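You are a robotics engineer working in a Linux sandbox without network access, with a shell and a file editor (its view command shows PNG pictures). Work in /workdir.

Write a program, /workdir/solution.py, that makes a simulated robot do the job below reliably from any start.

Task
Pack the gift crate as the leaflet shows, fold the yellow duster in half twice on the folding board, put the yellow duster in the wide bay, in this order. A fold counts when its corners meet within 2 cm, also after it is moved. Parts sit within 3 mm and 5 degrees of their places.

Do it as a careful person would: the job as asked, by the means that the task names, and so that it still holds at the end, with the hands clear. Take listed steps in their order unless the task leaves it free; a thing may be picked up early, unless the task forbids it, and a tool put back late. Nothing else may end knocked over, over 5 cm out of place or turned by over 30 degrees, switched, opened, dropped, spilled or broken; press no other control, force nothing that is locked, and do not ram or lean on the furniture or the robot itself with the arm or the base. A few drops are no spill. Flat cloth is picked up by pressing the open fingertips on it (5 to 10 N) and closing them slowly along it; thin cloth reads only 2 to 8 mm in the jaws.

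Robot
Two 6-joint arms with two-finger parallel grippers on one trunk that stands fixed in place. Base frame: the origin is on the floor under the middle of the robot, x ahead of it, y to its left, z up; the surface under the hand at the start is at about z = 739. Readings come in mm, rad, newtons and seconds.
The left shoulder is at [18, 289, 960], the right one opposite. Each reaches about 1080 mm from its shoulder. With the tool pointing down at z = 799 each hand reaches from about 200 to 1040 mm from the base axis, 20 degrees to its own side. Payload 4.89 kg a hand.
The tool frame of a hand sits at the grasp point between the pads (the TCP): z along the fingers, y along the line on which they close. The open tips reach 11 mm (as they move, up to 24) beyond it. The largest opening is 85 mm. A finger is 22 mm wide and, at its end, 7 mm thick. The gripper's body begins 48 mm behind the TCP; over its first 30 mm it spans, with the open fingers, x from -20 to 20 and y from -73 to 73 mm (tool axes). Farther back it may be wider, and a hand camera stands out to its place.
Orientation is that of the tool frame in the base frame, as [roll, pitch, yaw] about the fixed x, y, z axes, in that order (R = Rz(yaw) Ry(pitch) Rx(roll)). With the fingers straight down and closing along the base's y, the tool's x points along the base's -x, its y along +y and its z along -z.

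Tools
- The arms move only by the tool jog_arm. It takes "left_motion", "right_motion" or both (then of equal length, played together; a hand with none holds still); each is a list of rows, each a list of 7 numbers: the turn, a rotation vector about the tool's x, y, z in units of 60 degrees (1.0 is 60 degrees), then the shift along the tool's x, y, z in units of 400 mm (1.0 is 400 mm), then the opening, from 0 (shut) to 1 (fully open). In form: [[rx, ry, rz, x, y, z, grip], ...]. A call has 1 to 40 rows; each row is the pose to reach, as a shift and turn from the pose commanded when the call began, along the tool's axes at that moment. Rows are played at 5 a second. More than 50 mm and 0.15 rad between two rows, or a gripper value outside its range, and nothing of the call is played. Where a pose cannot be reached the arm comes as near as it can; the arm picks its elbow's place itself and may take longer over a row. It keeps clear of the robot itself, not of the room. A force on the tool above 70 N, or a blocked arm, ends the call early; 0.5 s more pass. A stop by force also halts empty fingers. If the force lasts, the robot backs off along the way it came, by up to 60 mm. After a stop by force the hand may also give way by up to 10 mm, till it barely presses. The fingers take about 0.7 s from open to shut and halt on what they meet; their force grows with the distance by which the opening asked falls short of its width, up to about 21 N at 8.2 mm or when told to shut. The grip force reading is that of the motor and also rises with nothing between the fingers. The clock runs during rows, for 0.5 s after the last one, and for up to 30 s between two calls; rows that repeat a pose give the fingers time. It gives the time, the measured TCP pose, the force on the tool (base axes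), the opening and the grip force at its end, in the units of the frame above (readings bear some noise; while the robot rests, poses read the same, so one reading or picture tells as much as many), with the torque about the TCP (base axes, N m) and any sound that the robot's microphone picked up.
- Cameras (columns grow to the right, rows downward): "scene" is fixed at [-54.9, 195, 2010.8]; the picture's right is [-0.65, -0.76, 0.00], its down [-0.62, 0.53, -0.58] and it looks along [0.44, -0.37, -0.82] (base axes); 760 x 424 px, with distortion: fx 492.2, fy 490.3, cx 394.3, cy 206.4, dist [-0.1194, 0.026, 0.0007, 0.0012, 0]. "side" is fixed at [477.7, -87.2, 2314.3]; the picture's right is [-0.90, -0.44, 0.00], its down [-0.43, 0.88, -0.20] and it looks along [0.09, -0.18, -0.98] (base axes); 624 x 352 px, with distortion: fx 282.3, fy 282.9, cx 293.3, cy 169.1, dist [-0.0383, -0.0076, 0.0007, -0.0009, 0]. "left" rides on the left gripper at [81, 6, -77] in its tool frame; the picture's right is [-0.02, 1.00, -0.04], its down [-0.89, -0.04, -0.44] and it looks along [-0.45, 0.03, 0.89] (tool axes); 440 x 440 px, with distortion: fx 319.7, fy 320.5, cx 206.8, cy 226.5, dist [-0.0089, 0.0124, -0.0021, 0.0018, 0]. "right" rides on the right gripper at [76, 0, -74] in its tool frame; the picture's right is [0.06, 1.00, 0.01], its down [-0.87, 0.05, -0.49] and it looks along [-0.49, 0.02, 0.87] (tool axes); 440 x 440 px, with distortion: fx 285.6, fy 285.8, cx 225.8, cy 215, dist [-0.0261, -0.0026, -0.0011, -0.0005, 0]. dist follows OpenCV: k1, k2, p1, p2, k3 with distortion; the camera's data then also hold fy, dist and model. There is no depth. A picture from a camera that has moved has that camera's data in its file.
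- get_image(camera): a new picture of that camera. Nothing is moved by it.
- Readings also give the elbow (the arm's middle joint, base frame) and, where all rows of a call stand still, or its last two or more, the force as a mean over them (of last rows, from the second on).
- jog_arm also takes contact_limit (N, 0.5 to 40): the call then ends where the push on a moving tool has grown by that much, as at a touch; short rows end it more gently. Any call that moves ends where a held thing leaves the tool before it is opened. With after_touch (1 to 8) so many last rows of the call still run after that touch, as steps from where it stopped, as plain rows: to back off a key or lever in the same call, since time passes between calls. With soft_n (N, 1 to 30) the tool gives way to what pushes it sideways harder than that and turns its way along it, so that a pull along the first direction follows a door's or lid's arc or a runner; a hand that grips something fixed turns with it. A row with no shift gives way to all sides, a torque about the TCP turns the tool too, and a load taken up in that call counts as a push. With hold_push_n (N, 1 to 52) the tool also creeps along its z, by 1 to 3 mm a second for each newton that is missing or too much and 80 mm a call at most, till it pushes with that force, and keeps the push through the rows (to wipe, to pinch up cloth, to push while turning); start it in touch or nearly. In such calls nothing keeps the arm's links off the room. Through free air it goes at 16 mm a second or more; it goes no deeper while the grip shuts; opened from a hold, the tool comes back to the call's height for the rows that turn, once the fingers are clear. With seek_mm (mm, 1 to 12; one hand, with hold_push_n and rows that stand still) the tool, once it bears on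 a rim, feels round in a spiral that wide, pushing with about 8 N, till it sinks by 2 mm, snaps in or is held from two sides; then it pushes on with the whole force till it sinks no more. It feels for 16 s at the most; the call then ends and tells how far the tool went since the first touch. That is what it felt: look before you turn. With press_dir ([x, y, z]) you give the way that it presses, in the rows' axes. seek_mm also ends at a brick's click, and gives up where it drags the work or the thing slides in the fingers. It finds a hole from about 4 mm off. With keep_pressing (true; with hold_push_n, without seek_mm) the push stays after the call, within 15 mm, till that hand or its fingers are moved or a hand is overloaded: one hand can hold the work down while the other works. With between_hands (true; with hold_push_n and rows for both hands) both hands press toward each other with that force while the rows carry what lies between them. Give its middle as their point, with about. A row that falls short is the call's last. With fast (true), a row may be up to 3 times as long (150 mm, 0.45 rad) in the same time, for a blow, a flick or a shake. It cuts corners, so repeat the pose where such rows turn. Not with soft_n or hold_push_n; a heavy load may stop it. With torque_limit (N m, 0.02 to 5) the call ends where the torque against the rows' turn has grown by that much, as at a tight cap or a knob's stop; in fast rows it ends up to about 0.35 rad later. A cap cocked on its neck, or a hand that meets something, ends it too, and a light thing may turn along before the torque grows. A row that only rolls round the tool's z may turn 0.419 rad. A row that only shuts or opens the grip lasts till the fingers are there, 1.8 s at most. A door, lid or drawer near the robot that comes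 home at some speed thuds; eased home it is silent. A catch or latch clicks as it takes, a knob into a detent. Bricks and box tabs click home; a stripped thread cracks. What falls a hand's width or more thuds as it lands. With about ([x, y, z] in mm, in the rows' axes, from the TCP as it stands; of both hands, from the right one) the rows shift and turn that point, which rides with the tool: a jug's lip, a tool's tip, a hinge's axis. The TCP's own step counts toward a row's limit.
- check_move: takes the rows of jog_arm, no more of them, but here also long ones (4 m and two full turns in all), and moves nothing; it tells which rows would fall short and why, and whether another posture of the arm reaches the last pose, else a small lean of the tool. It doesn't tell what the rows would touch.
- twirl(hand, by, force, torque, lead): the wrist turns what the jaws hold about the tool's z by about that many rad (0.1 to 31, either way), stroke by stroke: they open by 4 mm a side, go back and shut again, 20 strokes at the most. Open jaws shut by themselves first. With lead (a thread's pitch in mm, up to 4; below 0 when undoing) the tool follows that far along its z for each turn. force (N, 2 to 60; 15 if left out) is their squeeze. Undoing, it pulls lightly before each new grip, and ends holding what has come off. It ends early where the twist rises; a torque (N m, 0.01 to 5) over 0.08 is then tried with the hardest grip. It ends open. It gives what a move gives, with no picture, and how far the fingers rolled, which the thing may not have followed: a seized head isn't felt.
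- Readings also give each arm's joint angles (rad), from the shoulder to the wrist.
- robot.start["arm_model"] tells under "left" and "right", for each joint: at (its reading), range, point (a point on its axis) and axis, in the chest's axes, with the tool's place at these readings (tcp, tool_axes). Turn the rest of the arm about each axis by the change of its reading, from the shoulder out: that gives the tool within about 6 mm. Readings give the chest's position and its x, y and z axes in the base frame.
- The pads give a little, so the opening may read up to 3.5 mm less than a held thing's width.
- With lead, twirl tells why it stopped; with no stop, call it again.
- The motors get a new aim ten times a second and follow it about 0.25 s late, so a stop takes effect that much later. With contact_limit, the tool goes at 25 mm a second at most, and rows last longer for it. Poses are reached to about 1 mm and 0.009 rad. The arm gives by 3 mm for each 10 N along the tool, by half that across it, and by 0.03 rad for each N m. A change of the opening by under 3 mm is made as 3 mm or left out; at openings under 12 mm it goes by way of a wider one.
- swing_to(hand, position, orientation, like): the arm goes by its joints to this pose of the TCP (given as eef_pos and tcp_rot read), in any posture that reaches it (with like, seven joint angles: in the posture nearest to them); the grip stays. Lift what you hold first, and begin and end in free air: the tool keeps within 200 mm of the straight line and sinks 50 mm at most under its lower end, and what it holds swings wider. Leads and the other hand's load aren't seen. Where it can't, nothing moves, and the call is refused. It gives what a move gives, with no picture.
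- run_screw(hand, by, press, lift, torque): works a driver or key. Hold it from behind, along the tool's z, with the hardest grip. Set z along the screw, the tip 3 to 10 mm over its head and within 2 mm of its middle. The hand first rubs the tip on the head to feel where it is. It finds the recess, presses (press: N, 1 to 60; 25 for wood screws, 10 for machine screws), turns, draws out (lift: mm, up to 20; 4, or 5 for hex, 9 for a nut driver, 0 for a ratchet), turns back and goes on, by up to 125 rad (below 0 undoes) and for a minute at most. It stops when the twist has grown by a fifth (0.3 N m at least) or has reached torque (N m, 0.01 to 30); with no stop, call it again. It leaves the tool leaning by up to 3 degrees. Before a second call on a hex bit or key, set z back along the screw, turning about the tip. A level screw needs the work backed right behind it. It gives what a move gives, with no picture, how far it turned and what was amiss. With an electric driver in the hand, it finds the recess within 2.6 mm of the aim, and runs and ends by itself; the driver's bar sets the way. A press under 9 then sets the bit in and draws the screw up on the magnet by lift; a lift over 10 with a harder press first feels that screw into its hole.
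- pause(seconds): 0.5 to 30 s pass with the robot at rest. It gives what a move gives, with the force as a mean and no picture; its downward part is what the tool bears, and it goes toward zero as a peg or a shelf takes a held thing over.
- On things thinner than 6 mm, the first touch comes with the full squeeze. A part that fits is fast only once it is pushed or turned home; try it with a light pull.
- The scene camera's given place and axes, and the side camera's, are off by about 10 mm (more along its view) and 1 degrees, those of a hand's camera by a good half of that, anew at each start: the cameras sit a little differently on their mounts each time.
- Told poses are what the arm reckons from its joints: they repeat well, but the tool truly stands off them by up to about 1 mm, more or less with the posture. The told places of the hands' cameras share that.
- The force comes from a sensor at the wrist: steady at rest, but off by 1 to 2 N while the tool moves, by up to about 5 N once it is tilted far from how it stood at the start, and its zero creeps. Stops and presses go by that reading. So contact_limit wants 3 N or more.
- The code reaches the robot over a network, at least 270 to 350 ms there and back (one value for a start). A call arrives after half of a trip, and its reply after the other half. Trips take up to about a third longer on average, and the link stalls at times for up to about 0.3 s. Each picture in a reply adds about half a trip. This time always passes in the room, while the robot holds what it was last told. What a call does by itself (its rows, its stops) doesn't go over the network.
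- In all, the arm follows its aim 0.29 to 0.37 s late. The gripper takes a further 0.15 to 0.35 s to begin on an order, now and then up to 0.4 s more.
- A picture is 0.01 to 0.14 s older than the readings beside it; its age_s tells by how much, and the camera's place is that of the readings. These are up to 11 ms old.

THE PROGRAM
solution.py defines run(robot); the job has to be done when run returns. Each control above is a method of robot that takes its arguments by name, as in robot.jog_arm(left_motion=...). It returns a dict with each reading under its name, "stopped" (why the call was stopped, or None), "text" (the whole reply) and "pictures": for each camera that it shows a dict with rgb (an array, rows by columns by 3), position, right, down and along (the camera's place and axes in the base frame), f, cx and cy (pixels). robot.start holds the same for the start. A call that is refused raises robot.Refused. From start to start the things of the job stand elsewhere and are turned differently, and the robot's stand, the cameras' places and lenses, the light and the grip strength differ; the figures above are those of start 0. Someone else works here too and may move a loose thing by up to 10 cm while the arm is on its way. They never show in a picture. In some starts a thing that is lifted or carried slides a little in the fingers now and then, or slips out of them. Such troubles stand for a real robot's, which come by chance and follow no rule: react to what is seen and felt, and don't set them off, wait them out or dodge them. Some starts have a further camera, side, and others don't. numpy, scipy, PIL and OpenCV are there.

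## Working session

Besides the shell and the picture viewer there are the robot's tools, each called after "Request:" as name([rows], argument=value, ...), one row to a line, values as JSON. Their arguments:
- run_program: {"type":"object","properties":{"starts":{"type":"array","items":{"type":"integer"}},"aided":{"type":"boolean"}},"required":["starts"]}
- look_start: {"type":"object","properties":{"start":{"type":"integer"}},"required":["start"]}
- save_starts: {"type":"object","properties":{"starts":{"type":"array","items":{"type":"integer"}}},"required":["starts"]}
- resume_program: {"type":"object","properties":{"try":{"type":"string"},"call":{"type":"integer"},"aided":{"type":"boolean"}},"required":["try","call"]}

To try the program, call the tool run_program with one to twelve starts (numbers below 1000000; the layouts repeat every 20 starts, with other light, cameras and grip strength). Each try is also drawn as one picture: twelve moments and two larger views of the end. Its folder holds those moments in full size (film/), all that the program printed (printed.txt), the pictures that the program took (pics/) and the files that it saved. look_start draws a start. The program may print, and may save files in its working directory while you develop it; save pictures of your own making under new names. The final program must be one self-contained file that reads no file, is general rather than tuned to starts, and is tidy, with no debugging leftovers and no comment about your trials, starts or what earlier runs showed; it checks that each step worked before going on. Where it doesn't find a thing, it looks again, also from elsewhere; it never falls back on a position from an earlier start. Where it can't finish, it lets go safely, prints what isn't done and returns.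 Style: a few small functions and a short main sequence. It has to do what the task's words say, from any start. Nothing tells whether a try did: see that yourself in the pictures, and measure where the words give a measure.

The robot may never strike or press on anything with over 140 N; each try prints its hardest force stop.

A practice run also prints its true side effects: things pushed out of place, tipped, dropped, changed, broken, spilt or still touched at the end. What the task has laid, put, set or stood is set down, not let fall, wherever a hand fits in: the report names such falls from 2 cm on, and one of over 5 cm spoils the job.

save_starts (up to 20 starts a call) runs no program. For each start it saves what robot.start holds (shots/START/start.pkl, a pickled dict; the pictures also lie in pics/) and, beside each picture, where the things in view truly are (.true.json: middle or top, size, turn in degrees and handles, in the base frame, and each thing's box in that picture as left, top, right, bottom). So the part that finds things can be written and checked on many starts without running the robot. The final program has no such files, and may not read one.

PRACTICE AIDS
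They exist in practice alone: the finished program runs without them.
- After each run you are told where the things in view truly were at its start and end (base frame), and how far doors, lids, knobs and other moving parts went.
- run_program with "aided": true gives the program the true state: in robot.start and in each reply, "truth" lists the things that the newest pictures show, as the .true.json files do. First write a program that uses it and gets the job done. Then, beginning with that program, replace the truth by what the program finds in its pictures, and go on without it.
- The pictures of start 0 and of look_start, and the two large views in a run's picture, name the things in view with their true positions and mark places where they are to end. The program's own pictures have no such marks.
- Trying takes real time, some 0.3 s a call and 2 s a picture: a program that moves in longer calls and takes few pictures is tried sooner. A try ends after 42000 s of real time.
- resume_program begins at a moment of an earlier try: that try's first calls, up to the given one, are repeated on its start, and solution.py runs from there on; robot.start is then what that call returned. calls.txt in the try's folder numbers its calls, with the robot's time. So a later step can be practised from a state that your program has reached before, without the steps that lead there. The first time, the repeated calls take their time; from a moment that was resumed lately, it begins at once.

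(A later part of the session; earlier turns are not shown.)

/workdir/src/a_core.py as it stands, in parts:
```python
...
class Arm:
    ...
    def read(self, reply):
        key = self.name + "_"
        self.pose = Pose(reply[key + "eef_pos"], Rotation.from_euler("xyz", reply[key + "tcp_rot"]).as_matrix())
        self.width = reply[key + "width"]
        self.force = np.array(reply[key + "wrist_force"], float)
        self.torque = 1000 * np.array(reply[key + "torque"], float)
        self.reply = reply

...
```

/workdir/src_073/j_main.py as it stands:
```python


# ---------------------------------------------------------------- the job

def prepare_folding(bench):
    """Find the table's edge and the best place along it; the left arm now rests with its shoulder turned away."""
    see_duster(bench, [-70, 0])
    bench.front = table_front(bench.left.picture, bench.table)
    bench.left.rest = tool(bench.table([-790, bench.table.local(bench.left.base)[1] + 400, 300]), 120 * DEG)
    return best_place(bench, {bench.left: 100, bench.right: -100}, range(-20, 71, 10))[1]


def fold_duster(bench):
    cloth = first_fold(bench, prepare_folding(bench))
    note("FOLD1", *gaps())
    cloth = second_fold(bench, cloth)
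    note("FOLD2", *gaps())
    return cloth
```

View /workdir/v/a.png

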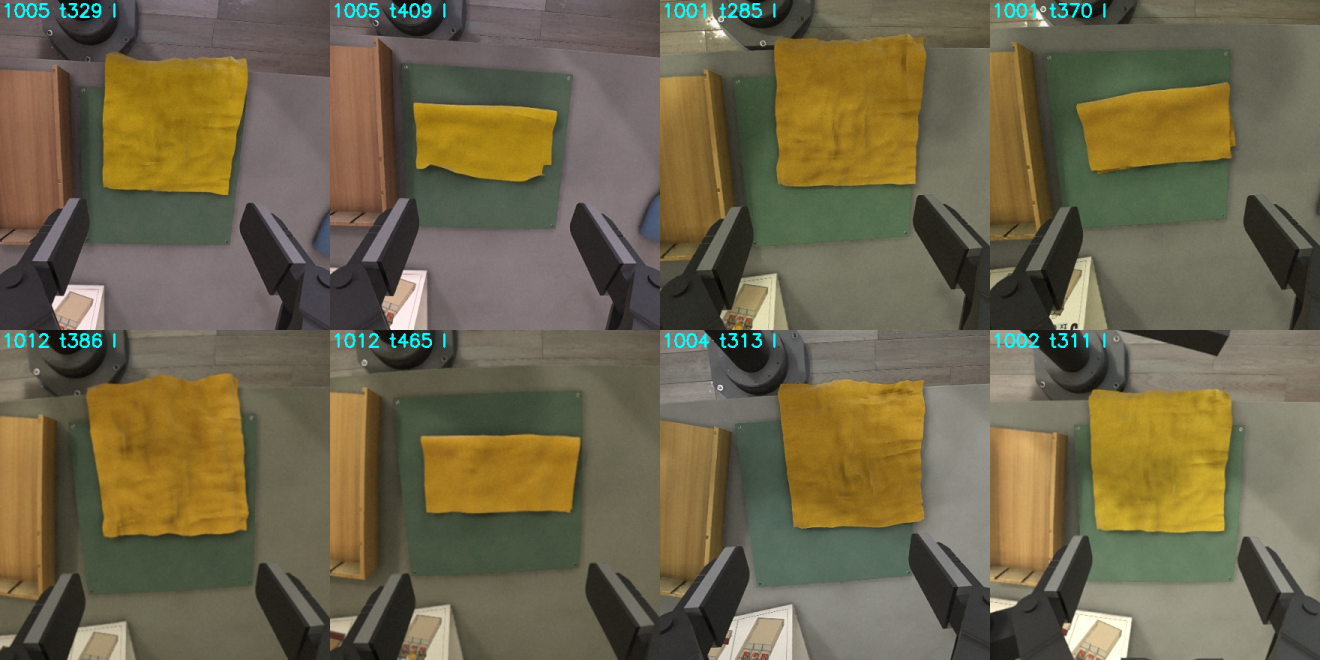

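```bash
cd /workdir && cat > t_m2.py <<'E'
import sys,glob,re,ast,numpy as np
def C(l): return np.array(ast.literal_eval(l[l.rindex('[['):]))
for r in sys.argv[1:]:
  for d in sorted(glob.glob(f'runs/{r}_start*')):
    L=open(d+'/notes.txt').read().split('\n')
    i1=[i for i,l in enumerate(L) if 'FOLD1' in l]
    if not i1: continue
    M=L[:i1[0]]; g=lambda w,k=-1:[l for l in M if w in l][k]
    c0=C(g(' over ')); c1=C(L[i1[0]]); far=sorted(np.argsort(-c0[:,0])[:2],key=lambda k:c0[k,1]); near=sorted(np.argsort(c0[:,0])[:2],key=lambda k:c0[k,1])
    f=lambda v:''.join('%4d'%x for x in np.ravel(v))
    a,b,e=C(g(' took ',-2)),C(g('p 0.2')),C(g(' p 1 '))
    print(d[5:].split('start')[1].ljust(4),' '.join(g('hold right').split()[4:7]).rjust(8),'dy',f((c0[far]-c0[near])[:,1]),'|take',f((a-c0)[far,0]),'|.2',f((b-a)[far,0]),'|1',f((e-b)[far,0]),'|y',f((e-c0)[far,1].mean()),'|E',f((c1[near]-c1[far])[:,:2].T))
E
python3 t_m2.py 081 083 090
```

```text
149  45 30 56 dy   -1  15 |take    1  -1 |.2   -2   1 |1    3   7 |y    0 |E   18  -9  -2  -2
162  45 30 40 dy    3   6 |take   -1  -1 |.2    0   0 |1    4   6 |y    3 |E    2   5  -6  -7
172  30 15 40 dy   11  -1 |take    0   0 |.2    0   0 |1    1   3 |y    2 |E    2   4   2  -1
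173   30 0 48 dy   -6 -11 |take    0   0 |.2    0   0 |1    3   0 |y   -1 |E    7   1   4   2
174  45 30 48 dy  -17 -14 |take    0   0 |.2    0   0 |1    7  -1 |y   -1 |E   -1   4   1   3
175    0 0 48 dy   -7 -24 |take    0   0 |.2    0   0 |1    1   0 |y    0 |E    4   4   3  -3
176    0 0 48 dy   17   2 |take    0   0 |.2    0  -2 |1    1   1 |y    0 |E    1   2   3   2
177  45 30 56 dy  -16 -19 |take    0   0 |.2    1   0 |1    6  -1 |y   -2 |E   -1   1   2   1
178  45 15 48 dy  -13 -15 |take    0   0 |.2    2   0 |1   10 -12 |y    0 |E   -2  -1  -1   4
179   30 0 56 dy    6  -4 |take    0   0 |.2    0   0 |1    1   0 |y    0 |E    3   5   1  -3
188  30 30 40 dy   -7 -14 |take    0   0 |.2    0   0 |1    3   1 |y    1 |E   -1 -11  -6   2
149  45 30 56 dy   -5  12 |take   -1  -1 |.2   -2   1 |1    2   7 |y   -1 |E   19 -13   1   0
171    0 0 48 dy  -29 -26 |take    0   0 |.2    0   0 |1    8   0 |y   -2 |E   -3   2  -1   0
176    0 0 48 dy    7  -1 |take    0   0 |.2    0   0 |1    0   4 |y    1 |E    6 -19  -1   4
180  30 15 56 dy  -20 -22 |take    0   0 |.2    1   1 |1    6   0 |y   -1 |E  -12   3  -1   4
181   30 0 56 dy  -21 -11 |take    1   0 |.2    2   0 |1    7   0 |y   -1 |E   -5   3   1  -1
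182  30 15 40 dy   -1  -2 |take    0   0 |.2    0   0 |1    4   0 |y    0 |E   -5   3  -1  -3
183  30 30 40 dy   -2   1 |take    1  -3 |.2    0   0 |1    1   9 |y    3 |E   -2  -4  -7  -4
184   15 0 40 dy   10   2 |take    0   0 |.2    1   0 |1    0   3 |y    1 |E    3   4  -1   1
185  30 15 40 dy   -6  10 |take   -3  -1 |.2    0   0 |1    2   2 |y   -1 |E    0  -6  -3 -10
186  15 15 48 dy   -3   0 |take    0   0 |.2    1   0 |1    5   0 |y    0 |E   -3   6   3   0
187  30 15 56 dy   -9 -12 |take    0   0 |.2    1   0 |1    4   2 |y   -1 |E   -4  -3   0   2
189  45 30 56 dy  -10 -12 |take    0   0 |.2    1   0 |1   15 -11 |y    0 |E   -6  -9   3   2
1001  30 0 56 dy  -17 -13 |take    1   0 |.2    2 -11 |1   19 -22 |y    9 |E   -8  21  -9  -7
1002 45 30 40 dy    1  -3 |take  -10   0 |.2    0   0 |1    0   1 |y   -7 |E   14 -10  12   9
1003  15 0 40 dy   -6   4 |take    1   0 |.2    0   0 |1    2   4 |y    1 |E    0 -13   0  -1
1004  15 0 40 dy    0  -1 |take    1   0 |.2   -6   0 |1    0   2 |y   -6 |E    8 -12  10  10
1005 30 15 40 dy  -10 -16 |take  -14 -12 |.2    2  -1 |1    6 -12 |y   -4 |E    6  36  -9 -13
1008 30 30 40 dy    8   9 |take   -4  -6 |.2    0   1 |1    0   6 |y    0 |E    2  -4  -3   0
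1009 45 15 56 dy    2  -2 |take    0   0 |.2    0   0 |1   12   0 |y   -1 |E   -6   9  -2 -25
1010   0 0 48 dy    9   1 |take    0   0 |.2    0  -2 |1    2   5 |y    1 |E   -7   2   5  -1
1012 30 30 40 dy   10  16 |take  -17 -10 |.2    3   0 |1   -7  15 |y   -2 |E   16  -7  -2   2
1016   0 0 48 dy  -16  -9 |take    0   0 |.2   -1  -9 |1   10  -9 |y    6 |E   -3  12  -4  -5
1018 45 15 48 dy    6   1 |take    0   0 |.2    0   0 |1    2   6 |y    0 |E   -4  -1   1   3
1029 45 15 56 dy   -3  -5 |take    0   0 |.2    0   0 |1   14   0 |y   -1 |E    0  -6   2   5
```

```bash
cd /workdir && wc -l src/*.py && cat src/g_clothsee.py src/h_cloth.py
```

```text
   357 src/a_core.py
    52 src/b_calib.py
   119 src/c_vision.py
   287 src/d_things.py
   122 src/e_bench.py
   371 src/f_pack.py
   242 src/f_stray.py
   102 src/g_clothsee.py
   137 src/h_cloth.py
   400 src/i_fold.py
    57 src/j_main.py
  2246 total


# ---------------------------------------------------------------- seeing the duster

DUSTER = 262.0  # about the length of its sides
FIRM_HALF = BOARD_HALF - 13  # a fingertip chatters on the board's very edge


def toward(degrees):
    return heading(degrees * DEG)[:2]


def table_front(picture, table):
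    """The x of the table's front edge: the first line on the way out from the board."""
    xs = np.arange(-175, -250, -0.5)
    tone, clear = picture.sample(table(sheet(xs, np.arange(-150, 200))))
    step = np.median(np.abs(np.gradient(cv2.blur(tone, (15, 1)), axis=0)).sum(-1) * clear, axis=1)
    first = (step > 0.3 * step.max()).argmax()
    return xs[first + step[first:first + 8].argmax()]


def yellowness(picture, points):
    """At a grid of points: 1 where the picture shows the duster's colour, -1 where another, 0 where it has no view."""
    tone, clear = picture.sample(points)
    red, blue = np.moveaxis(chroma(cv2.GaussianBlur(tone, (0, 0), 1) - picture.owner.grey), -1, 0)
    return np.where((red - 0.3 * blue > 0.13) & (blue < -0.25), 1, -1) * clear


class Cloth:
    """The duster's outline from above, in table axes, with the tightest box round it and its corners."""

    def __init__(self, picture, table, hidden=()):
        points = sheet(np.arange(-280, 280), np.arange(-260, 340), BOARD_TOP + 3)
        yellow = yellowness(picture, table(points)) > 0
        for box in hidden:
            yellow &= ~box.hides(table(points), picture.pose.p)
        labels, count = ndimage.label(ndimage.binary_opening(yellow, iterations=2))
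        on_board = np.abs(points[..., :2]).max(-1) < BOARD_HALF
        sizes = ndimage.sum(on_board, labels, np.arange(1, count + 1))
        if not count or sizes.max() < 1000:
            raise Failed("the duster is not to be seen on the folding board")
        self.mask = ndimage.binary_fill_holes(labels == 1 + sizes.argmax())
        self.points, self.depth = points[..., :2], ndimage.distance_transform_edt(self.mask)
        self.area, self.centre = self.mask.sum(), self.points[self.mask].mean(0)
        trace = max(cv2.findContours(np.uint8(self.mask), cv2.RETR_EXTERNAL, cv2.CHAIN_APPROX_NONE)[0], key=len)
        self.outline = ndimage.gaussian_filter1d(self.points[trace[:, 0, 1], trace[:, 0, 0]], 2, axis=0, mode="wrap")
        middle, size, angle = cv2.minAreaRect(np.float32(self.outline))
        self.middle, self.yaw = np.array(middle), 10 + wrap(angle - 10, 90)
        self.size = np.roll(size, round((angle - self.yaw) / 90))
        self.corners = np.array([self.tip(self.yaw + angle) for angle in (45, 135, 225, 315)])
        self.sides = np.linalg.norm(self.corners - np.roll(self.corners, -1, 0), axis=1)
        self.bulge = self.area / max(cv2.contourArea(np.float32(self.corners)), 1)

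    def tip(self, direction):
        """The point that juts out most that way."""
        jut = self.outline - (np.roll(self.outline, 20, 0) + np.roll(self.outline, -20, 0)) / 2
        return self.outline[((self.outline + 1.5 * jut) @ toward(direction)).argmax()]

    def along_edge(self, corner, distance, direction):
        """Of the outline's points at this distance from a corner, the one that lies farthest that way."""
        miss = np.abs(np.linalg.norm(self.outline - corner, axis=1) - distance)
        return self.outline[(self.outline @ toward(direction) - 20 * miss).argmax()]

    def extent(self, place, direction):
        """How far the outline lies out that way, on the line through the place."""
        aside = np.abs((self.outline - place) @ toward(direction + 90))
        return (self.outline[aside < aside.min() + 5] @ toward(direction)).max()

    def length(self):
        """The median length of its threads along the yaw."""
        lanes = np.unique(self.points[self.mask] @ toward(self.yaw + 90) // 4, return_counts=True)[1]
        return np.median(lanes) / 4

    def far_corner(self, side):
        """Where the far edge meets the left one (side 1) or the right one (-1); the tip itself may be curled."""
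        tip = self.corners[0 if side > 0 else 3]
        flank = side * self.extent(tip - [15, 0], 90 * side)
        return np.array([self.extent(tip - [0, 15 * side], 0), (tip[1] + flank) / 2])

    def drift(self, picture, table, side):
        """How far along x a new picture shows the far edge to have shifted on that side."""
        edge = [[self.extent([0, y], 0), y, BOARD_TOP + 2] for y in self.far_corner(side)[1] - side * np.arange(20, 110)]
        shifts = np.arange(-30, 31)
        seen = yellowness(picture, table(sheet(shifts, [0]) + edge))
        return shifts[np.cumsum(seen[:, seen.all(0)][:, :30].sum(1) - 0.1 * np.sign(shifts)).argmax()]

    def foothold(self, target, yaw=0, bite=0, margin=9):
        """The place nearest to the target where both fingertips stand well on the cloth and on the board."""
        firm = (self.depth >= margin) & (np.abs(self.points).max(-1) < FIRM_HALF)
        finger = np.round(toward(yaw + 90) * bite / 2).astype(int)
        places = self.points[firm & np.roll(firm, finger, (0, 1)) & np.roll(firm, -finger, (0, 1))]
        if not len(places):
            raise Failed("the duster offers the fingertips no place on the board")
        return places[np.linalg.norm(places - target, axis=1).argmin()]

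    def midline(self, direction):
        """The ends of the line that halves the cloth and runs about that way; in a strip it is the long one."""
        middles = (self.corners + np.roll(self.corners, -1, 0)) / 2
        lines = middles - np.roll(middles, 2, 0)
        lengths = np.linalg.norm(lines, axis=1)
        first = (unit(lines) @ toward(direction) * (lengths > 0.7 * lengths.max())).argmax()
        return middles[first], middles[first - 2]


# ---------------------------------------------------------------- handling cloth

def see_duster(bench, place=(0, 0)):
    bench.park(bench.right)
    bench.left.move(bench.left.pose, opening=FULL_OPENING)
    return Cloth(bench.view(bench.left, [*place, 0], 400, 0, 0), bench.table, [bench.crate.bulk()])


def over_board(bench, place, height=0, yaw=0):
    """An upright frame this high over the folding board; the place and the yaw, in degrees, are in table axes."""
    return bench.table @ level([*place, BOARD_TOP + height], yaw * DEG)


def fingertips(pitch):
    """The tool's pose with its shut fingertips standing on the origin, tipped forward by so many degrees."""
    pose = tool([0, 0, 0], 0, pitch * DEG)
    return pose + -pose.R @ [np.clip(pitch / 2, -8, 8), 0, tip_reach(0)]


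def steady_pitch(bench, places):
    """An upright hand chatters when it presses close to its own shoulder, so there it leans away from it."""
    farthest = np.linalg.norm(np.array(places) - bench.table.local(bench.left.base)[:2], axis=1).max()
    return np.interp(farthest, [680, 870], [-33, 0])


def tip_load(arm):
    """The upward force on the fingertips, and by how much the one on the tool's +y side bears more than the other."""
    torque = arm.torque - np.cross(arm.pose.R[:, 2] * tip_reach(arm.opening), arm.force)
    return np.array([arm.force[2], torque @ np.cross(arm.pose.R[:, 1], UP) / (arm.opening / 2 + 4)])


def press(grips, push):
    """Set the fingertips down and load them evenly, to about this many newtons a hand."""
    move({arm: [pose + 8 * UP] * 4 for arm, pose in grips.items()}, step=20)
    free = {arm: tip_load(arm) for arm in grips}
    goals = {arm: pose + UP * (tip_reach(arm.opening) - tip_reach(0) + 1 - 0.25 * push) for arm, pose in grips.items()}
    for _ in range(8):
        move({arm: [pose] * 4 for arm, pose in goals.items()}, step=5)
        lack = {arm: ([push, 0] + free[arm] - tip_load(arm)) * [1, arm.opening > 20] for arm in grips}
        if all((np.abs(v) < [1.5 + 0.12 * push, 1 + 0.15 * push]).all() for v in lack.values()):
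            break
        for arm, (force, lean) in lack.items():
            tip = arm.pose([0, 0, tip_reach(arm.opening)])
            roll = turn(np.cross(arm.pose.R[:, 1], UP) * np.clip(-0.022 * lean / push, -0.03, 0.03))
            goals[arm] = Pose(tip, roll) @ (arm.pose + -tip) + -UP * np.clip(0.33 * force, -4, 5)
    note("  load", _, *[(tip_load(arm) - free[arm]).round() for arm in grips])


def insist(goals, opening=None, step=12):
    """A move that goes on when a fold of the cloth drops off the fingers."""
    for _ in range(3):
        stopped = move(goals, opening, step)
        if not stopped or "left the tool" not in stopped:
            return


def approach(bench, arm, pose, opening):
    way = bench.route(arm, arm.pose, pose, 115 if bench.parked(arm) else 30)
    if way is None or arm.move(*way, opening=opening, step=BRISK + 0.01):
        raise Failed(f"the {arm.name} hand does not get to the duster")


def within_reach(arm, pose):
    """The pose, leant about its fingertips toward the arm's shoulder or away from it, as far as is needed."""
    tip = pose([0, 0, tip_reach(0)])
    axis = unit(np.cross(tip - arm.base, UP)) * np.sign(np.linalg.norm(tip - arm.base) - 600)
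    for angle in np.arange(0, 56) * DEG:
        leant = Pose(tip, turn(axis * angle)) @ (pose + -tip)
        if arm.reaches(leant) and arm.posture(leant)[1] > 200:
            return leant
    raise Failed(f"the work lies out of the {arm.name} hand's reach")


# ---------------------------------------------------------------- spreading the duster

def slide(bench, stages, opening, push):
    """Press the left fingertips on the cloth and slide it through stages of place and yaw."""
    arm, hand = bench.left, fingertips(steady_pitch(bench, [place for place, _ in stages]))
    start, *way = (over_board(bench, place, 0, yaw) @ hand for place, yaw in stages)
    approach(bench, arm, start + 38 * UP, opening)
    press({arm: start}, push)
    sunk = arm.pose.p - start.p
    for pose in way:
        insist({arm: [pose + sunk]})
    insist({arm: [arm.pose + 40 * UP]}, step=20)
    return see_duster(bench, np.multiply(stages[-1][0], [0.45, 0.35]) - [25, 0])


def pull(bench, cloth, place, *way, twist=0):
    """Draw the cloth along a way by a place on its edge; press further in if it does not follow."""
    yaws = np.linspace(-twist / 2, twist / 2, 1 + len(way))
    for margin in (12, 20, 28):
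        start, before = cloth.foothold(place, margin=margin), cloth
        cloth = slide(bench, list(zip((start, *way), yaws)), 0, 6)
        if np.linalg.norm(cloth.centre - before.centre) > 0.15 * np.linalg.norm(way[-1] - start) - 10:
            break
    return cloth


def draw_out(bench, cloth):
    """Pull the heap by its left side toward the front, so that this edge trails out straight."""
    near_half = cloth.outline[cloth.outline[:, 0] < cloth.centre[0] + 10]
    cloth = pull(bench, cloth, near_half[(near_half @ toward(92)).argmax()], [-FIRM_HALF, 135])
    return pull(bench, cloth, cloth.along_edge(cloth.tip(135), 70, 60), [-FIRM_HALF, 140])


def quarter_turn(bench, cloth):
    """Bring the left edge round to the far side and pull it straight."""
    cloth = pull(bench, cloth, cloth.along_edge(cloth.tip(135), 175, 70), [100, 120], [135, 60], [125, -70])
    return pull(bench, cloth, cloth.tip(70), [125, 138])


def dangle(bench, cloth, y):
    """Hold the far side and pay the rest out over the table's edge, where it falls open; then draw it back."""
    corner = cloth.tip(50)
    along = unit(cloth.along_edge(corner, 170, -20) - corner)
    yaw = bearing(along) / DEG + 90
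    place = cloth.foothold(corner + 132 * along - 48 * toward(yaw), yaw, 88)
    return slide(bench, [(place, yaw), ([0, y], 0), ([-FIRM_HALF, y], -2), ([-60, y], -2), ([45, y], 0)], 80, 14)


def is_flat(cloth):
    """Whether all its sides are at full length; the near one is wavy where it hangs over the board's edge."""
    return (cloth.sides + [0, 10, 0, 0]).min() > 0.935 * max(*cloth.sides, DUSTER) and cloth.bulge < 1.09


def spread(bench, cloth, y):
    if cloth.area < 45000:
        cloth = draw_out(bench, cloth)
    for turned in (True, False, True, False, True, True, False):
        cloth = dangle(bench, quarter_turn(bench, cloth) if turned else cloth, np.clip(y, 5, 35))
        note("ROUND", *gaps())
        if is_flat(cloth):
            break
    return dangle(bench, cloth, y) if abs(cloth.centre[1] - y) > 22 else cloth
```

```bash
cd /workdir && cat src/i_fold.py src/j_main.py
```

```text
# ---------------------------------------------------------------- folding the duster

WIDE = 72  # the jaws' opening as they go round the edge
THIN, LAYERED, ON_END = 1.1, 2.25, 7  # the least that they read on cloth, on over two layers and on an upright hem
LEANS = {"left": (30, 45, 55), "right": (0, 15, 30, 45)}
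RISE, FALL = ((0.2, 54, 20), (0.53, 116, 5), (0.6, 110, -15)), ((0.8, 72, -30), (0.95, 40, -30), (1, 16, -30))
JUT = 24  # how far the packet is pushed out over the table's edge
TRAILING = 62  # how far the carried packet's far end lies behind the jaws
# The jaws' way into the bay: x and y in its axes, height and slant.
OVER_WALL = ((0, 110, 64, 35), (6, 82, 63, 35), (10, 55, 62, 35), (9, 8, 46, 35), (5, -22, 29, 25), (3, -38, 17, 5))
TRUNK = Box(Pose([0, 0, 0]), [-300, -530, 700], [180, 530, 820])

# Where the jaws shut, out from the table's edge and up from the board, and how far out and down they dive before.
Bite = namedtuple("Bite", "out height berth depth")
# The side of a corner (1 is left), how far from it the jaws take the edge, how far off the mark they aim,
# and how far they go sideways to shift it by a millimetre.
Corner = namedtuple("Corner", "side inset aim gearing")
RIGHT_CORNER, LEFT_CORNER = Corner(-1, 34, (-5, -5.5), 1.25), Corner(1, 34, (-11, 4), 1.25)
DOUBLED_CORNER = Corner(1, 54, (-13, 1), 0.7)


def hem_bite(overhang):
    return Bite(*np.clip([0.4 * overhang - 1, 0.4 * overhang - 8, 28, overhang + 7], [4, -4, 28, 28], [12, 4, 28, 38]))


class Hold:
    """A hand that takes an edge of the cloth by its faces at this y.

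    It slants back from the table and leans out to its own side; at the table's edge it is turned that way
    by the skew in place of so much of the lean, which keeps its wrist higher. The angles are in degrees.
    """

    def __init__(self, bench, arm, y, bite, lean, skew, slant):
        self.bench, self.arm, self.bite, self.lean, self.skew, self.slant = bench, arm, bite, lean, skew, slant
        self.place, self.last_slant, self.way = np.array([bench.front - bite.out, y]), slant, None

    def pose(self, place, height, slant, opening=0, yaw=0, skew=0):
        """With the near fingertip at the place."""
        side, corner = self.arm.side, [np.clip(-self.lean / 2, -9, 9), 0, tip_reach(opening)]
        frame = over_board(self.bench, place, height, yaw - side * skew) @ Pose([0, 0, 0], turn([0, -slant * DEG, 0]))
        return frame @ tool([opening / 2, 0, 0], side * 90 * DEG, (skew - self.lean) * DEG) @ Pose(corner).inverse()

    def scoop(self, opening=WIDE):
        """The way down in front of the table, up under the hanging edge, and on to where the jaws shut."""
        slant, last, front, (x, y) = self.slant, self.last_slant, self.bench.front, self.place
        _, top, berth, depth = self.bite
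        stops = ((berth + 2, 20, 25), (berth, -depth, slant - 10 * (slant > 40)),
                 (4 + max(48 - slant, 0) / 5, -5 - depth, slant), (4.5, -20, slant),
                 (max(front - x, 4), min(top - 6, 2), (slant + last) / 2), (front - x, top, last))
        return [self.pose([front - out, y], height, slant, opening, 0, self.skew) for out, height, slant in stops]

    def level_out(self):
        """End the scoop with the pads as near to level as there is room for."""
        while self.last_slant < 72 and self.room(self.scoop(0)[-1], 0) > 6:
            self.last_slant += 1

    def raised(self):
        """Holding the edge up, out of the other arm's way."""
        return self.pose(self.place + [12, 0], max(self.bite.height, 14), 0)

    def stops(self):
        return self.scoop() + [self.scoop(0)[-1], self.raised()]

    def room(self, pose, opening):
        """The margin that the arm has to the trunk, the other shoulder, the table and the things on it."""
        arm, bench, other = self.arm, self.bench, self.bench.other(self.arm)
        if not arm.reaches(pose):
            return -99
        spheres, hand, shoulder = arm.spheres(pose), pose(hand_points(opening)), other.shoulder(other.rest)
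        things = [box for thing in bench.others(None) for box in thing.solids()]
        table = Box(bench.table, [bench.front, -700, -60], [500, 900, 0])
        return min(arm.posture(pose)[1] - 155, TRUNK.distance(spheres).min() - 22,
                   cdist(spheres, shoulder).min() - 125, cdist(hand, shoulder).min() - 80,
                   min(box.distance(spheres).min() for box in things + [table]) - 65,
                   min(box.distance(hand).min() for box in things) - 10)

    def lowest_slant(self, place, height, slant):
        """The first slant, from this one up, at which the hand gets to the place."""
        return next((s for s in range(slant, 50, 5) if self.room(self.pose(place, height, s), 16) > -5), 99)

    def strain(self):
        """How awkward it is to take the edge and lay it on the far one."""
        room = min(self.room(pose, WIDE) for pose in self.stops())
        if room < -8:
            return np.inf
        return (self.lowest_slant(self.place + [245, 0], 14, -30) + 1.5 * (56 - self.slant) + self.skew / 5
                + abs(self.lean - 30) / 5 + 3 * max(20 - room, 0))


def holds_at(bench, arm, y, bite=hem_bite(17), leans=None, slants=(56, 48, 40)):
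    return [Hold(bench, arm, y, bite, lean, skew, slant) for lean in leans or LEANS[arm.name]
            for skew in range(0, min(lean, 30) + 1, 15) for slant in slants]


def manageable(bench, holds):
    """Those of the holds that the arm can get to, the easiest first, each with its way to the table's edge."""
    for hold in sorted((hold for hold in holds if hold.strain() < np.inf), key=Hold.strain):
        arm, stops = hold.arm, hold.stops()
        for height in (115, 40) if arm is bench.left else (115,):
            hold.way = bench.route(arm, arm.pose, stops[0], height)
            if hold.way and can_follow({arm: hold.way + stops}):
                yield hold
                break


def choose_holds(bench, choices):
    """One hold from each arm's choice, the easiest that the arms can take one after the other, or None."""
    teams = itertools.product(*(itertools.islice(manageable(bench, holds), 2 * len(choices)) for holds in choices))
    for team in sorted(teams, key=lambda team: sum(map(Hold.strain, team))):
        if can_follow({hold.arm: hold.way + hold.stops() for hold in team}):
            return team
        note("clash", *[(hold.arm.name, round(hold.place[1]), hold.lean, hold.skew, hold.slant) for hold in team])
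    note("no team", [round(holds[0].place[1]) for holds in choices])
    return None


def best_place(bench, offsets, ys):
    """The strain at the place along the table's edge where these hands, at their offsets, fold best, and its y."""
    def choices(y):
        return [holds_at(bench, arm, y + offset) for arm, offset in offsets.items()]

    strains = [sum(min(map(Hold.strain, holds)) for holds in choices(y)) for y in ys]
    places = sorted(zip(ndimage.maximum_filter1d(strains, 3) + np.abs(np.subtract(ys, 15)) / 3, ys))
    return next((place for place in places if all(choose_holds(bench, choices(place[1] + off)) for off in (-7, 7))),
                (np.inf, places[0][1]))


def offer(bench, cloth, edge, yaw, goal, opening):
    """Push the cloth out of this yaw till a point of its edge is at the goal's x and its middle at the goal's y."""
    ahead = 6 - FIRM_HALF - goal[0] + (edge - cloth.centre) @ toward(yaw)
    grip = cloth.foothold(cloth.centre + ahead * toward(yaw), yaw, opening + 8)
    x = max(goal[0] + (grip - edge) @ toward(yaw), -FIRM_HALF)
    return slide(bench, [(grip, yaw), ([(grip[0] + x) / 2, goal[1]], 0), ([x, goal[1]], 0)], opening, 12)


def near_corner(bench, cloth, side):
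    """Where the overhanging corner on that side would lie if it did not droop, judged by the far edge."""
    x = max(bench.front + 10, cloth.corners[1 if side > 0 else 2][0] + 15)
    return np.array([cloth.far_corner(side)[0] - bench.duster, side * cloth.extent([x, 0], 90 * side)])


def near_edge(bench, cloth, corner):
    """The point of the near edge that is to be taken by this corner."""
    if cloth.outline[:, 0].min() < bench.front:
        return near_corner(bench, cloth, corner.side) - [3, corner.side * corner.inset]
    return cloth.along_edge(cloth.corners[1 if corner.side > 0 else 2], corner.inset, 180 + 45 * corner.side)


def lengthwise(cloth):
    """The direction of the once-folded cloth, in degrees."""
    return bearing(np.subtract(*cloth.midline(-20))) / DEG


def present(bench, cloth, corners, overhang, y):
    """Push the cloth square to the table's edge at this y, till these corners jut out so far. None if it rolls under."""
    for _ in range(2):
        edge = np.array([near_edge(bench, cloth, corner) for corner in corners])
        yaw = bearing(edge[1] - edge[0]) / DEG - 90 if len(edge) > 1 else lengthwise(cloth)
        cloth = offer(bench, cloth, edge.mean(0), np.clip(yaw, -25, 25), [bench.front - overhang - 6, y], 72)
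        if any(-cloth.extent(near_edge(bench, cloth, corner), 180) > bench.front - 2 for corner in corners):
            note("ROLLED", *gaps())
            return None
        excess = np.array([bench.front - overhang - near_corner(bench, cloth, corner.side)[0] for corner in corners])
        note("over", (overhang + excess).round(), *gaps())
        if np.abs(excess).max() < 8:
            break
    return cloth


def shut(hold, widths):
    for width in widths:
        insist({hold.arm: [hold.scoop(width)[-1]]}, width, step=5)


def take_edge(hold):
    """Scoop the edge up and shut the jaws on it. Tells whether they hold it."""
    hold.arm.move(*hold.way, opening=WIDE, step=BRISK + 0.01)
    note("hold", hold.arm.name, round(hold.place[1]), hold.lean, hold.skew, hold.slant, round(hold.strain()))
    if hold.arm.move(*hold.scoop()[1:], step=12):
        return False
    shut(hold, (54, 36, 18, 0))
    note("took", hold.arm.width, *gaps()); hold.arm.look()
    return hold.arm.width > THIN


def flatten_hem(hold):
    """A hem that stands on end between the pads would slip out: draw it flat."""
    if hold.arm.width > ON_END:
        shut(hold, [22])
        hold.place[0] -= 8
        shut(hold, (22, 0))
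        note("ON END", hold.arm.width)
    return THIN < hold.arm.width < ON_END


def put_back(bench, holds):
    note("PUT BACK")
    for hold in reversed(holds):
        opening = 18 if hold.arm.width < ON_END else 45
        shut(hold, (0, opening))
        insist({hold.arm: [hold.scoop(opening)[0], bench.aloft(hold.scoop(opening)[0], 60)]})
        bench.park(hold.arm)


def take_corners(bench, cloth, corners):
    """Each arm takes the near edge by its corner. Returns the holds with their corners, or nothing."""
    choices, holds = [], {}
    bench.park(bench.other(next(iter(corners))))
    for arm, corner in corners.items():
        x, y = near_corner(bench, cloth, corner.side)
        choices.append(holds_at(bench, arm, y - corner.side * corner.inset, hem_bite(bench.front - x)))
    for hold in choose_holds(bench, choices) or ():
        holds[hold] = corners[hold.arm]
        if not (take_edge(hold) and flatten_hem(hold)):
            put_back(bench, holds)
            return {}
        insist({hold.arm: [hold.raised()]}, step=8)
    return holds


def swing(bench, goals, stages, step=10):
    """Take the held edge through stages of its share of the way, height and slant. Tells whether it is still held."""
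    for share, height, slant in stages:
        poses = {}
        for hold, goal in goals.items():
            place = hold.place + share * (goal - hold.place)
            poses[hold.arm] = [hold.pose(place, height, min(hold.lowest_slant(place, height, slant), 48))]
        insist(poses, step=step)
        note("p", share, [hold.arm.width for hold in goals], *gaps())
        if min(hold.arm.width for hold in goals) < THIN:
            return False
    return True


def landing(bench, cloth, hold, corner, picture=None):
    """Where the jaws must come down for their corner to meet the far one; the picture shows what has shifted."""
    drift = cloth.drift(picture, bench.table, corner.side) if picture else 0
    near, far = near_corner(bench, cloth, corner.side), cloth.far_corner(corner.side)
    spare = 0.4 * (bench.front + cloth.extent(hold.place, 180))  # of a long overhang, more juts out of the jaws
    return np.add([far[0] + drift - spare, hold.place[1] + corner.gearing * (far - near)[1]], corner.aim)


def turn_over(bench, cloth, holds):
    """Carry the held edge over like a page, follow the far edge if that has slid, and let go. Tells whether it held."""
    goals = {hold: landing(bench, cloth, hold, corner) - [5, 0] for hold, corner in holds.items()}
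    if not swing(bench, goals, RISE + FALL):
        return False
    for _ in range(2):
        before, goals = goals, {hold: landing(bench, cloth, hold, corner, hold.arm.look()) for hold, corner in holds.items()}
        miss = max(abs(goals[hold] - before[hold])[0] for hold in holds)
        note("AIM", [(before[hold].round(1).tolist(), goals[hold].round(1).tolist()) for hold in holds])
        if not swing(bench, goals, FALL if miss > 3 else FALL[-1:]):
            return False
        if miss <= 3:
            break
    [hold.arm.look() for hold in holds]  # DEBUG
    insist({hold.arm: [hold.arm.pose] for hold in goals}, 16)
    return swing(bench, goals, ((1.09, 22, -30), (1.05, 70, 0)), step=7)


def fold(bench, cloth, y, corners, overhang=17):
    """Lay the near edge on the far one, each arm by its corner. Tells whether that worked; if not, it is laid back."""
    bench.duster = np.clip(cloth.length() - 6, DUSTER - 20, DUSTER + 20)
    cloth = present(bench, cloth, corners.values(), overhang, y)
    holds = cloth and take_corners(bench, cloth, corners)
    if holds and not turn_over(bench, cloth, holds):
        insist({hold.arm: [hold.pose(hold.place + [x, 0], x, 20) for x in (100, 50)] + [hold.raised()] for hold in holds})
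        put_back(bench, holds)
        return False
    return bool(holds)


def pat(bench, cloth, corners, layers):
    """Lay curled corners flat with the fingertips, coming down on them from the inside."""
    arm = bench.left
    for corner in corners:
        outward = cloth.yaw + 45 + 90 * corner
        start, end = (over_board(bench, cloth.corners[corner] - (7 + rise) * toward(outward), layers - 0.5 + rise,
                                 wrap(outward + 90, 180)) @ fingertips(0) for rise in (36, 0))
        approach(bench, arm, within_reach(arm, start), 0)
        insist({arm: [within_reach(arm, pose) for pose in (end, end, end, end + 40 * UP)]}, step=7)
        note("pat", *gaps())
    return see_duster(bench, [-50, cloth.centre[1]])


def is_folded(bench, cloth, times):
    """Whether the cloth has the size that it should have when it is folded once or twice."""
    return np.abs(np.sort(cloth.size) - 8 - bench.duster / np.array([2, times])).max() < 24


def first_fold(bench, y):
    """Spread the duster and fold it with both hands; each new try brings another of its edges to the front."""
    for shift in (0, 0, 14, -14, 7):
        cloth = spread(bench, see_duster(bench), y + shift)
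        note("FLAT", is_flat(cloth), bench.front, y)
        folded = fold(bench, cloth, y + shift, {bench.right: RIGHT_CORNER, bench.left: LEFT_CORNER})
        cloth = see_duster(bench, [-50, y])
        if folded and is_folded(bench, cloth, 1):
            return pat(bench, cloth, (3, 0), 2)
        dangle(bench, cloth, y)
    raise Failed("the first fold does not come off")


def turn_strip(bench, cloth, y):
    """Pull the once-folded cloth round by its ends till it lies along x with its open side on the left."""
    if cloth.size[1] > cloth.size[0]:
        cloth = pull(bench, cloth, cloth.midline(-80)[0], [60, cloth.centre[1] - 95], [135, y / 2 - 30], twist=40)
    note("turn", *gaps())
    for x in (-140, 135, -140, 135, -140):
        end = cloth.midline(160 if x < 0 else -20)[0]
        cloth = pull(bench, cloth, end, [x, y] + (end - [x, y]) * [0.5, 0.15], [x, y], twist=-lengthwise(cloth))
        note("turn", *gaps())
        if x < 0 and all(abs(end[1] - y) < 26 for end in cloth.midline(0)):
            break
    return cloth


def second_fold(bench, cloth, places):
    """Fold the strip with one hand; the places are the arms with the ys that suit them, the better one first."""
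    for (arm, y), overhang in zip([places[0], places[0], places[1], places[0]], (17, 13, 17, 21)):
        note("fold2", arm.name, y)
        folded = fold(bench, turn_strip(bench, cloth, y), y, {arm: DOUBLED_CORNER}, overhang)
        cloth = see_duster(bench, [-50, y])
        if folded and is_folded(bench, cloth, 2):
            return crease(bench, pat(bench, cloth, (0,), 4))
        cloth = pull(bench, cloth, cloth.midline(0)[0], [135, y])
    raise Failed("the second fold does not come off")


def crease(bench, cloth):
    """Press the last fold flat where the jaws are to take it."""
    return slide(bench, [(cloth.midline(180)[0] + 5 * toward(cloth.yaw), cloth.yaw)], 14, 16)


def take_packet(bench, cloth):
    """The right hand takes the folded duster by its last fold; it tries again if it has not caught all layers."""
    length = np.linalg.norm(np.subtract(*cloth.midline(0)))
    for y, more, least in ((-72, 0, LAYERED), (-84, 4, LAYERED), (-78, 0, THIN)):
        spine = cloth.midline(0)[0] - length * toward(cloth.yaw)
        cloth = offer(bench, cloth, spine, cloth.yaw, [bench.front - JUT - more, y], 36)
        bench.park(bench.left)
        bite = Bite(-2 - more, 18 + more, JUT + 6, 32)
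        good, steep = ([holds_at(bench, bench.right, cloth.middle[1] + 2, bite, (0, 15, 25), slants)]
                       for slants in ((56, 48, 40), (36,)))
        for hold in choose_holds(bench, good) or choose_holds(bench, steep) or ():
            hold.level_out()
            if take_edge(hold) and hold.arm.width > least:
                return hold
            put_back(bench, [hold])
        cloth = see_duster(bench, [-80, -40])
    raise Failed("the folded duster does not stay in the jaws")


def trail(hold, bay):
    """A way for the hand round the packet's far end and over the crate's wall, on which the packet is only pulled."""
    tail = hold.place + [TRAILING, 0]
    stops = [(bay([x, y, 0])[:2], height, slant) for x, y, height, slant in OVER_WALL]
    yaws = np.linspace(0, bearing(tail - stops[0][0]) / DEG, 7)
    way = [hold.pose(tail - TRAILING * toward(yaw), 64, 32, 0, yaw) for yaw in yaws]
    for place, height, slant in stops:
        yaw = bearing(tail - place) / DEG
        way.append(hold.pose(place, height, slant, 0, yaw))
        tail = place + TRAILING * toward(yaw)
    return way


def lay_in_bay(bench, hold):
    """Trail the packet into the wide bay, as far as it stays held; on its way out the hand wipes the held edge down."""
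    arm, bay = hold.arm, bench.crate.bay()
    for pose in trail(hold, bench.table.inverse() @ bay):
        if arm.width > THIN:
            insist({arm: [within_reach(arm, pose)]}, step=10)
            note("c", hold.arm.width, *gaps())
    watch()
    insist({arm: [arm.pose]}, 18)
    insist({arm: [arm.pose + bay.R @ [0, -18, 42]]}, step=5)
    arm.move(bench.aloft(arm.pose, 115))
    arm.move(arm.pose, opening=FULL_OPENING)


def lies_in_bay(bench):
    """Whether the wide bay shows about as much yellow as the folded duster has."""
    bay = bench.crate.bay()
    picture = bench.view(bench.right, bench.table.local(bay.p), 300, 60, 0) or bench.right.look()
    area = (yellowness(picture, bay(sheet(np.arange(-85, 85), np.arange(-85, 85), 8))) > 0).sum()
    note("BAY", round(area / (bench.duster / 2) ** 2, 2))
    return area > 0.7 * (bench.duster / 2) ** 2


def put_away(bench, cloth):
    for _ in range(3):
        lay_in_bay(bench, take_packet(bench, cloth))
        if lies_in_bay(bench):
            return
        cloth = see_duster(bench, [-80, -40])
        if not is_folded(bench, cloth, 2):
            break
    raise Failed("the duster has slipped from the jaws")


# ---------------------------------------------------------------- the job

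def plan_folds(bench):
    """Find the table's edge, the y along it for the first fold, and the arms and ys for the second."""
    see_duster(bench, [-70, 0])
    bench.front = table_front(bench.left.picture, bench.table)
    turned_away = bench.table([-790, bench.table.local(bench.left.base)[1] + 400, 300])
    bench.left.rest = tool(turned_away, 120 * DEG)
    left = best_place(bench, {bench.left: 11}, range(-70, 101, 10))
    bench.park(bench.left)
    right = best_place(bench, {bench.right: 11}, range(-70, 91, 10))
    both = best_place(bench, {bench.right: -96, bench.left: 96}, range(-20, 71, 10))
    note("PLACES", both, left, right)
    singly = [(bench.right, right[1]), (bench.left, left[1])]
    return both[1], singly if right <= left else singly[::-1]


def fold_duster(bench):
    y, places = plan_folds(bench)
    cloth = first_fold(bench, y)
    note("FOLD1", *gaps())
    cloth = second_fold(bench, cloth, places)
    note("FOLD2", *gaps())
    return cloth


def let_go(bench, arm):
    """Set down what the hand still holds, and take it out of the way."""
    if arm.load and arm.width > 2:
        lay_down(bench, arm)
    elif not bench.parked(arm):
        withdraw(bench, arm, min(arm.width + 16, FULL_OPENING))


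def run(robot):
    bench = Bench(robot)
    not_done = ["packing the gift crate", "folding the duster", "putting the duster in the wide bay"]
    try:
        take_stock(bench)
        for part in bench.parts:
            pack(bench, part)
        keep(bench)  # DEBUG
        note("PACKED")
        not_done.pop(0)
        packet = fold_duster(bench)
        not_done.pop(0)
        put_away(bench, packet)
        note("END", *gaps())
        print("Done: the crate is packed and the folded duster lies in its wide bay.")
    except (Failed, robot.Refused) as trouble:
        note("FAILED", trouble)
        print(f"Not done: {', '.join(not_done)}. Reason: {trouble}.")
        for arm in bench.arms:
            with contextlib.suppress(Failed, robot.Refused):
                let_go(bench, arm)
```

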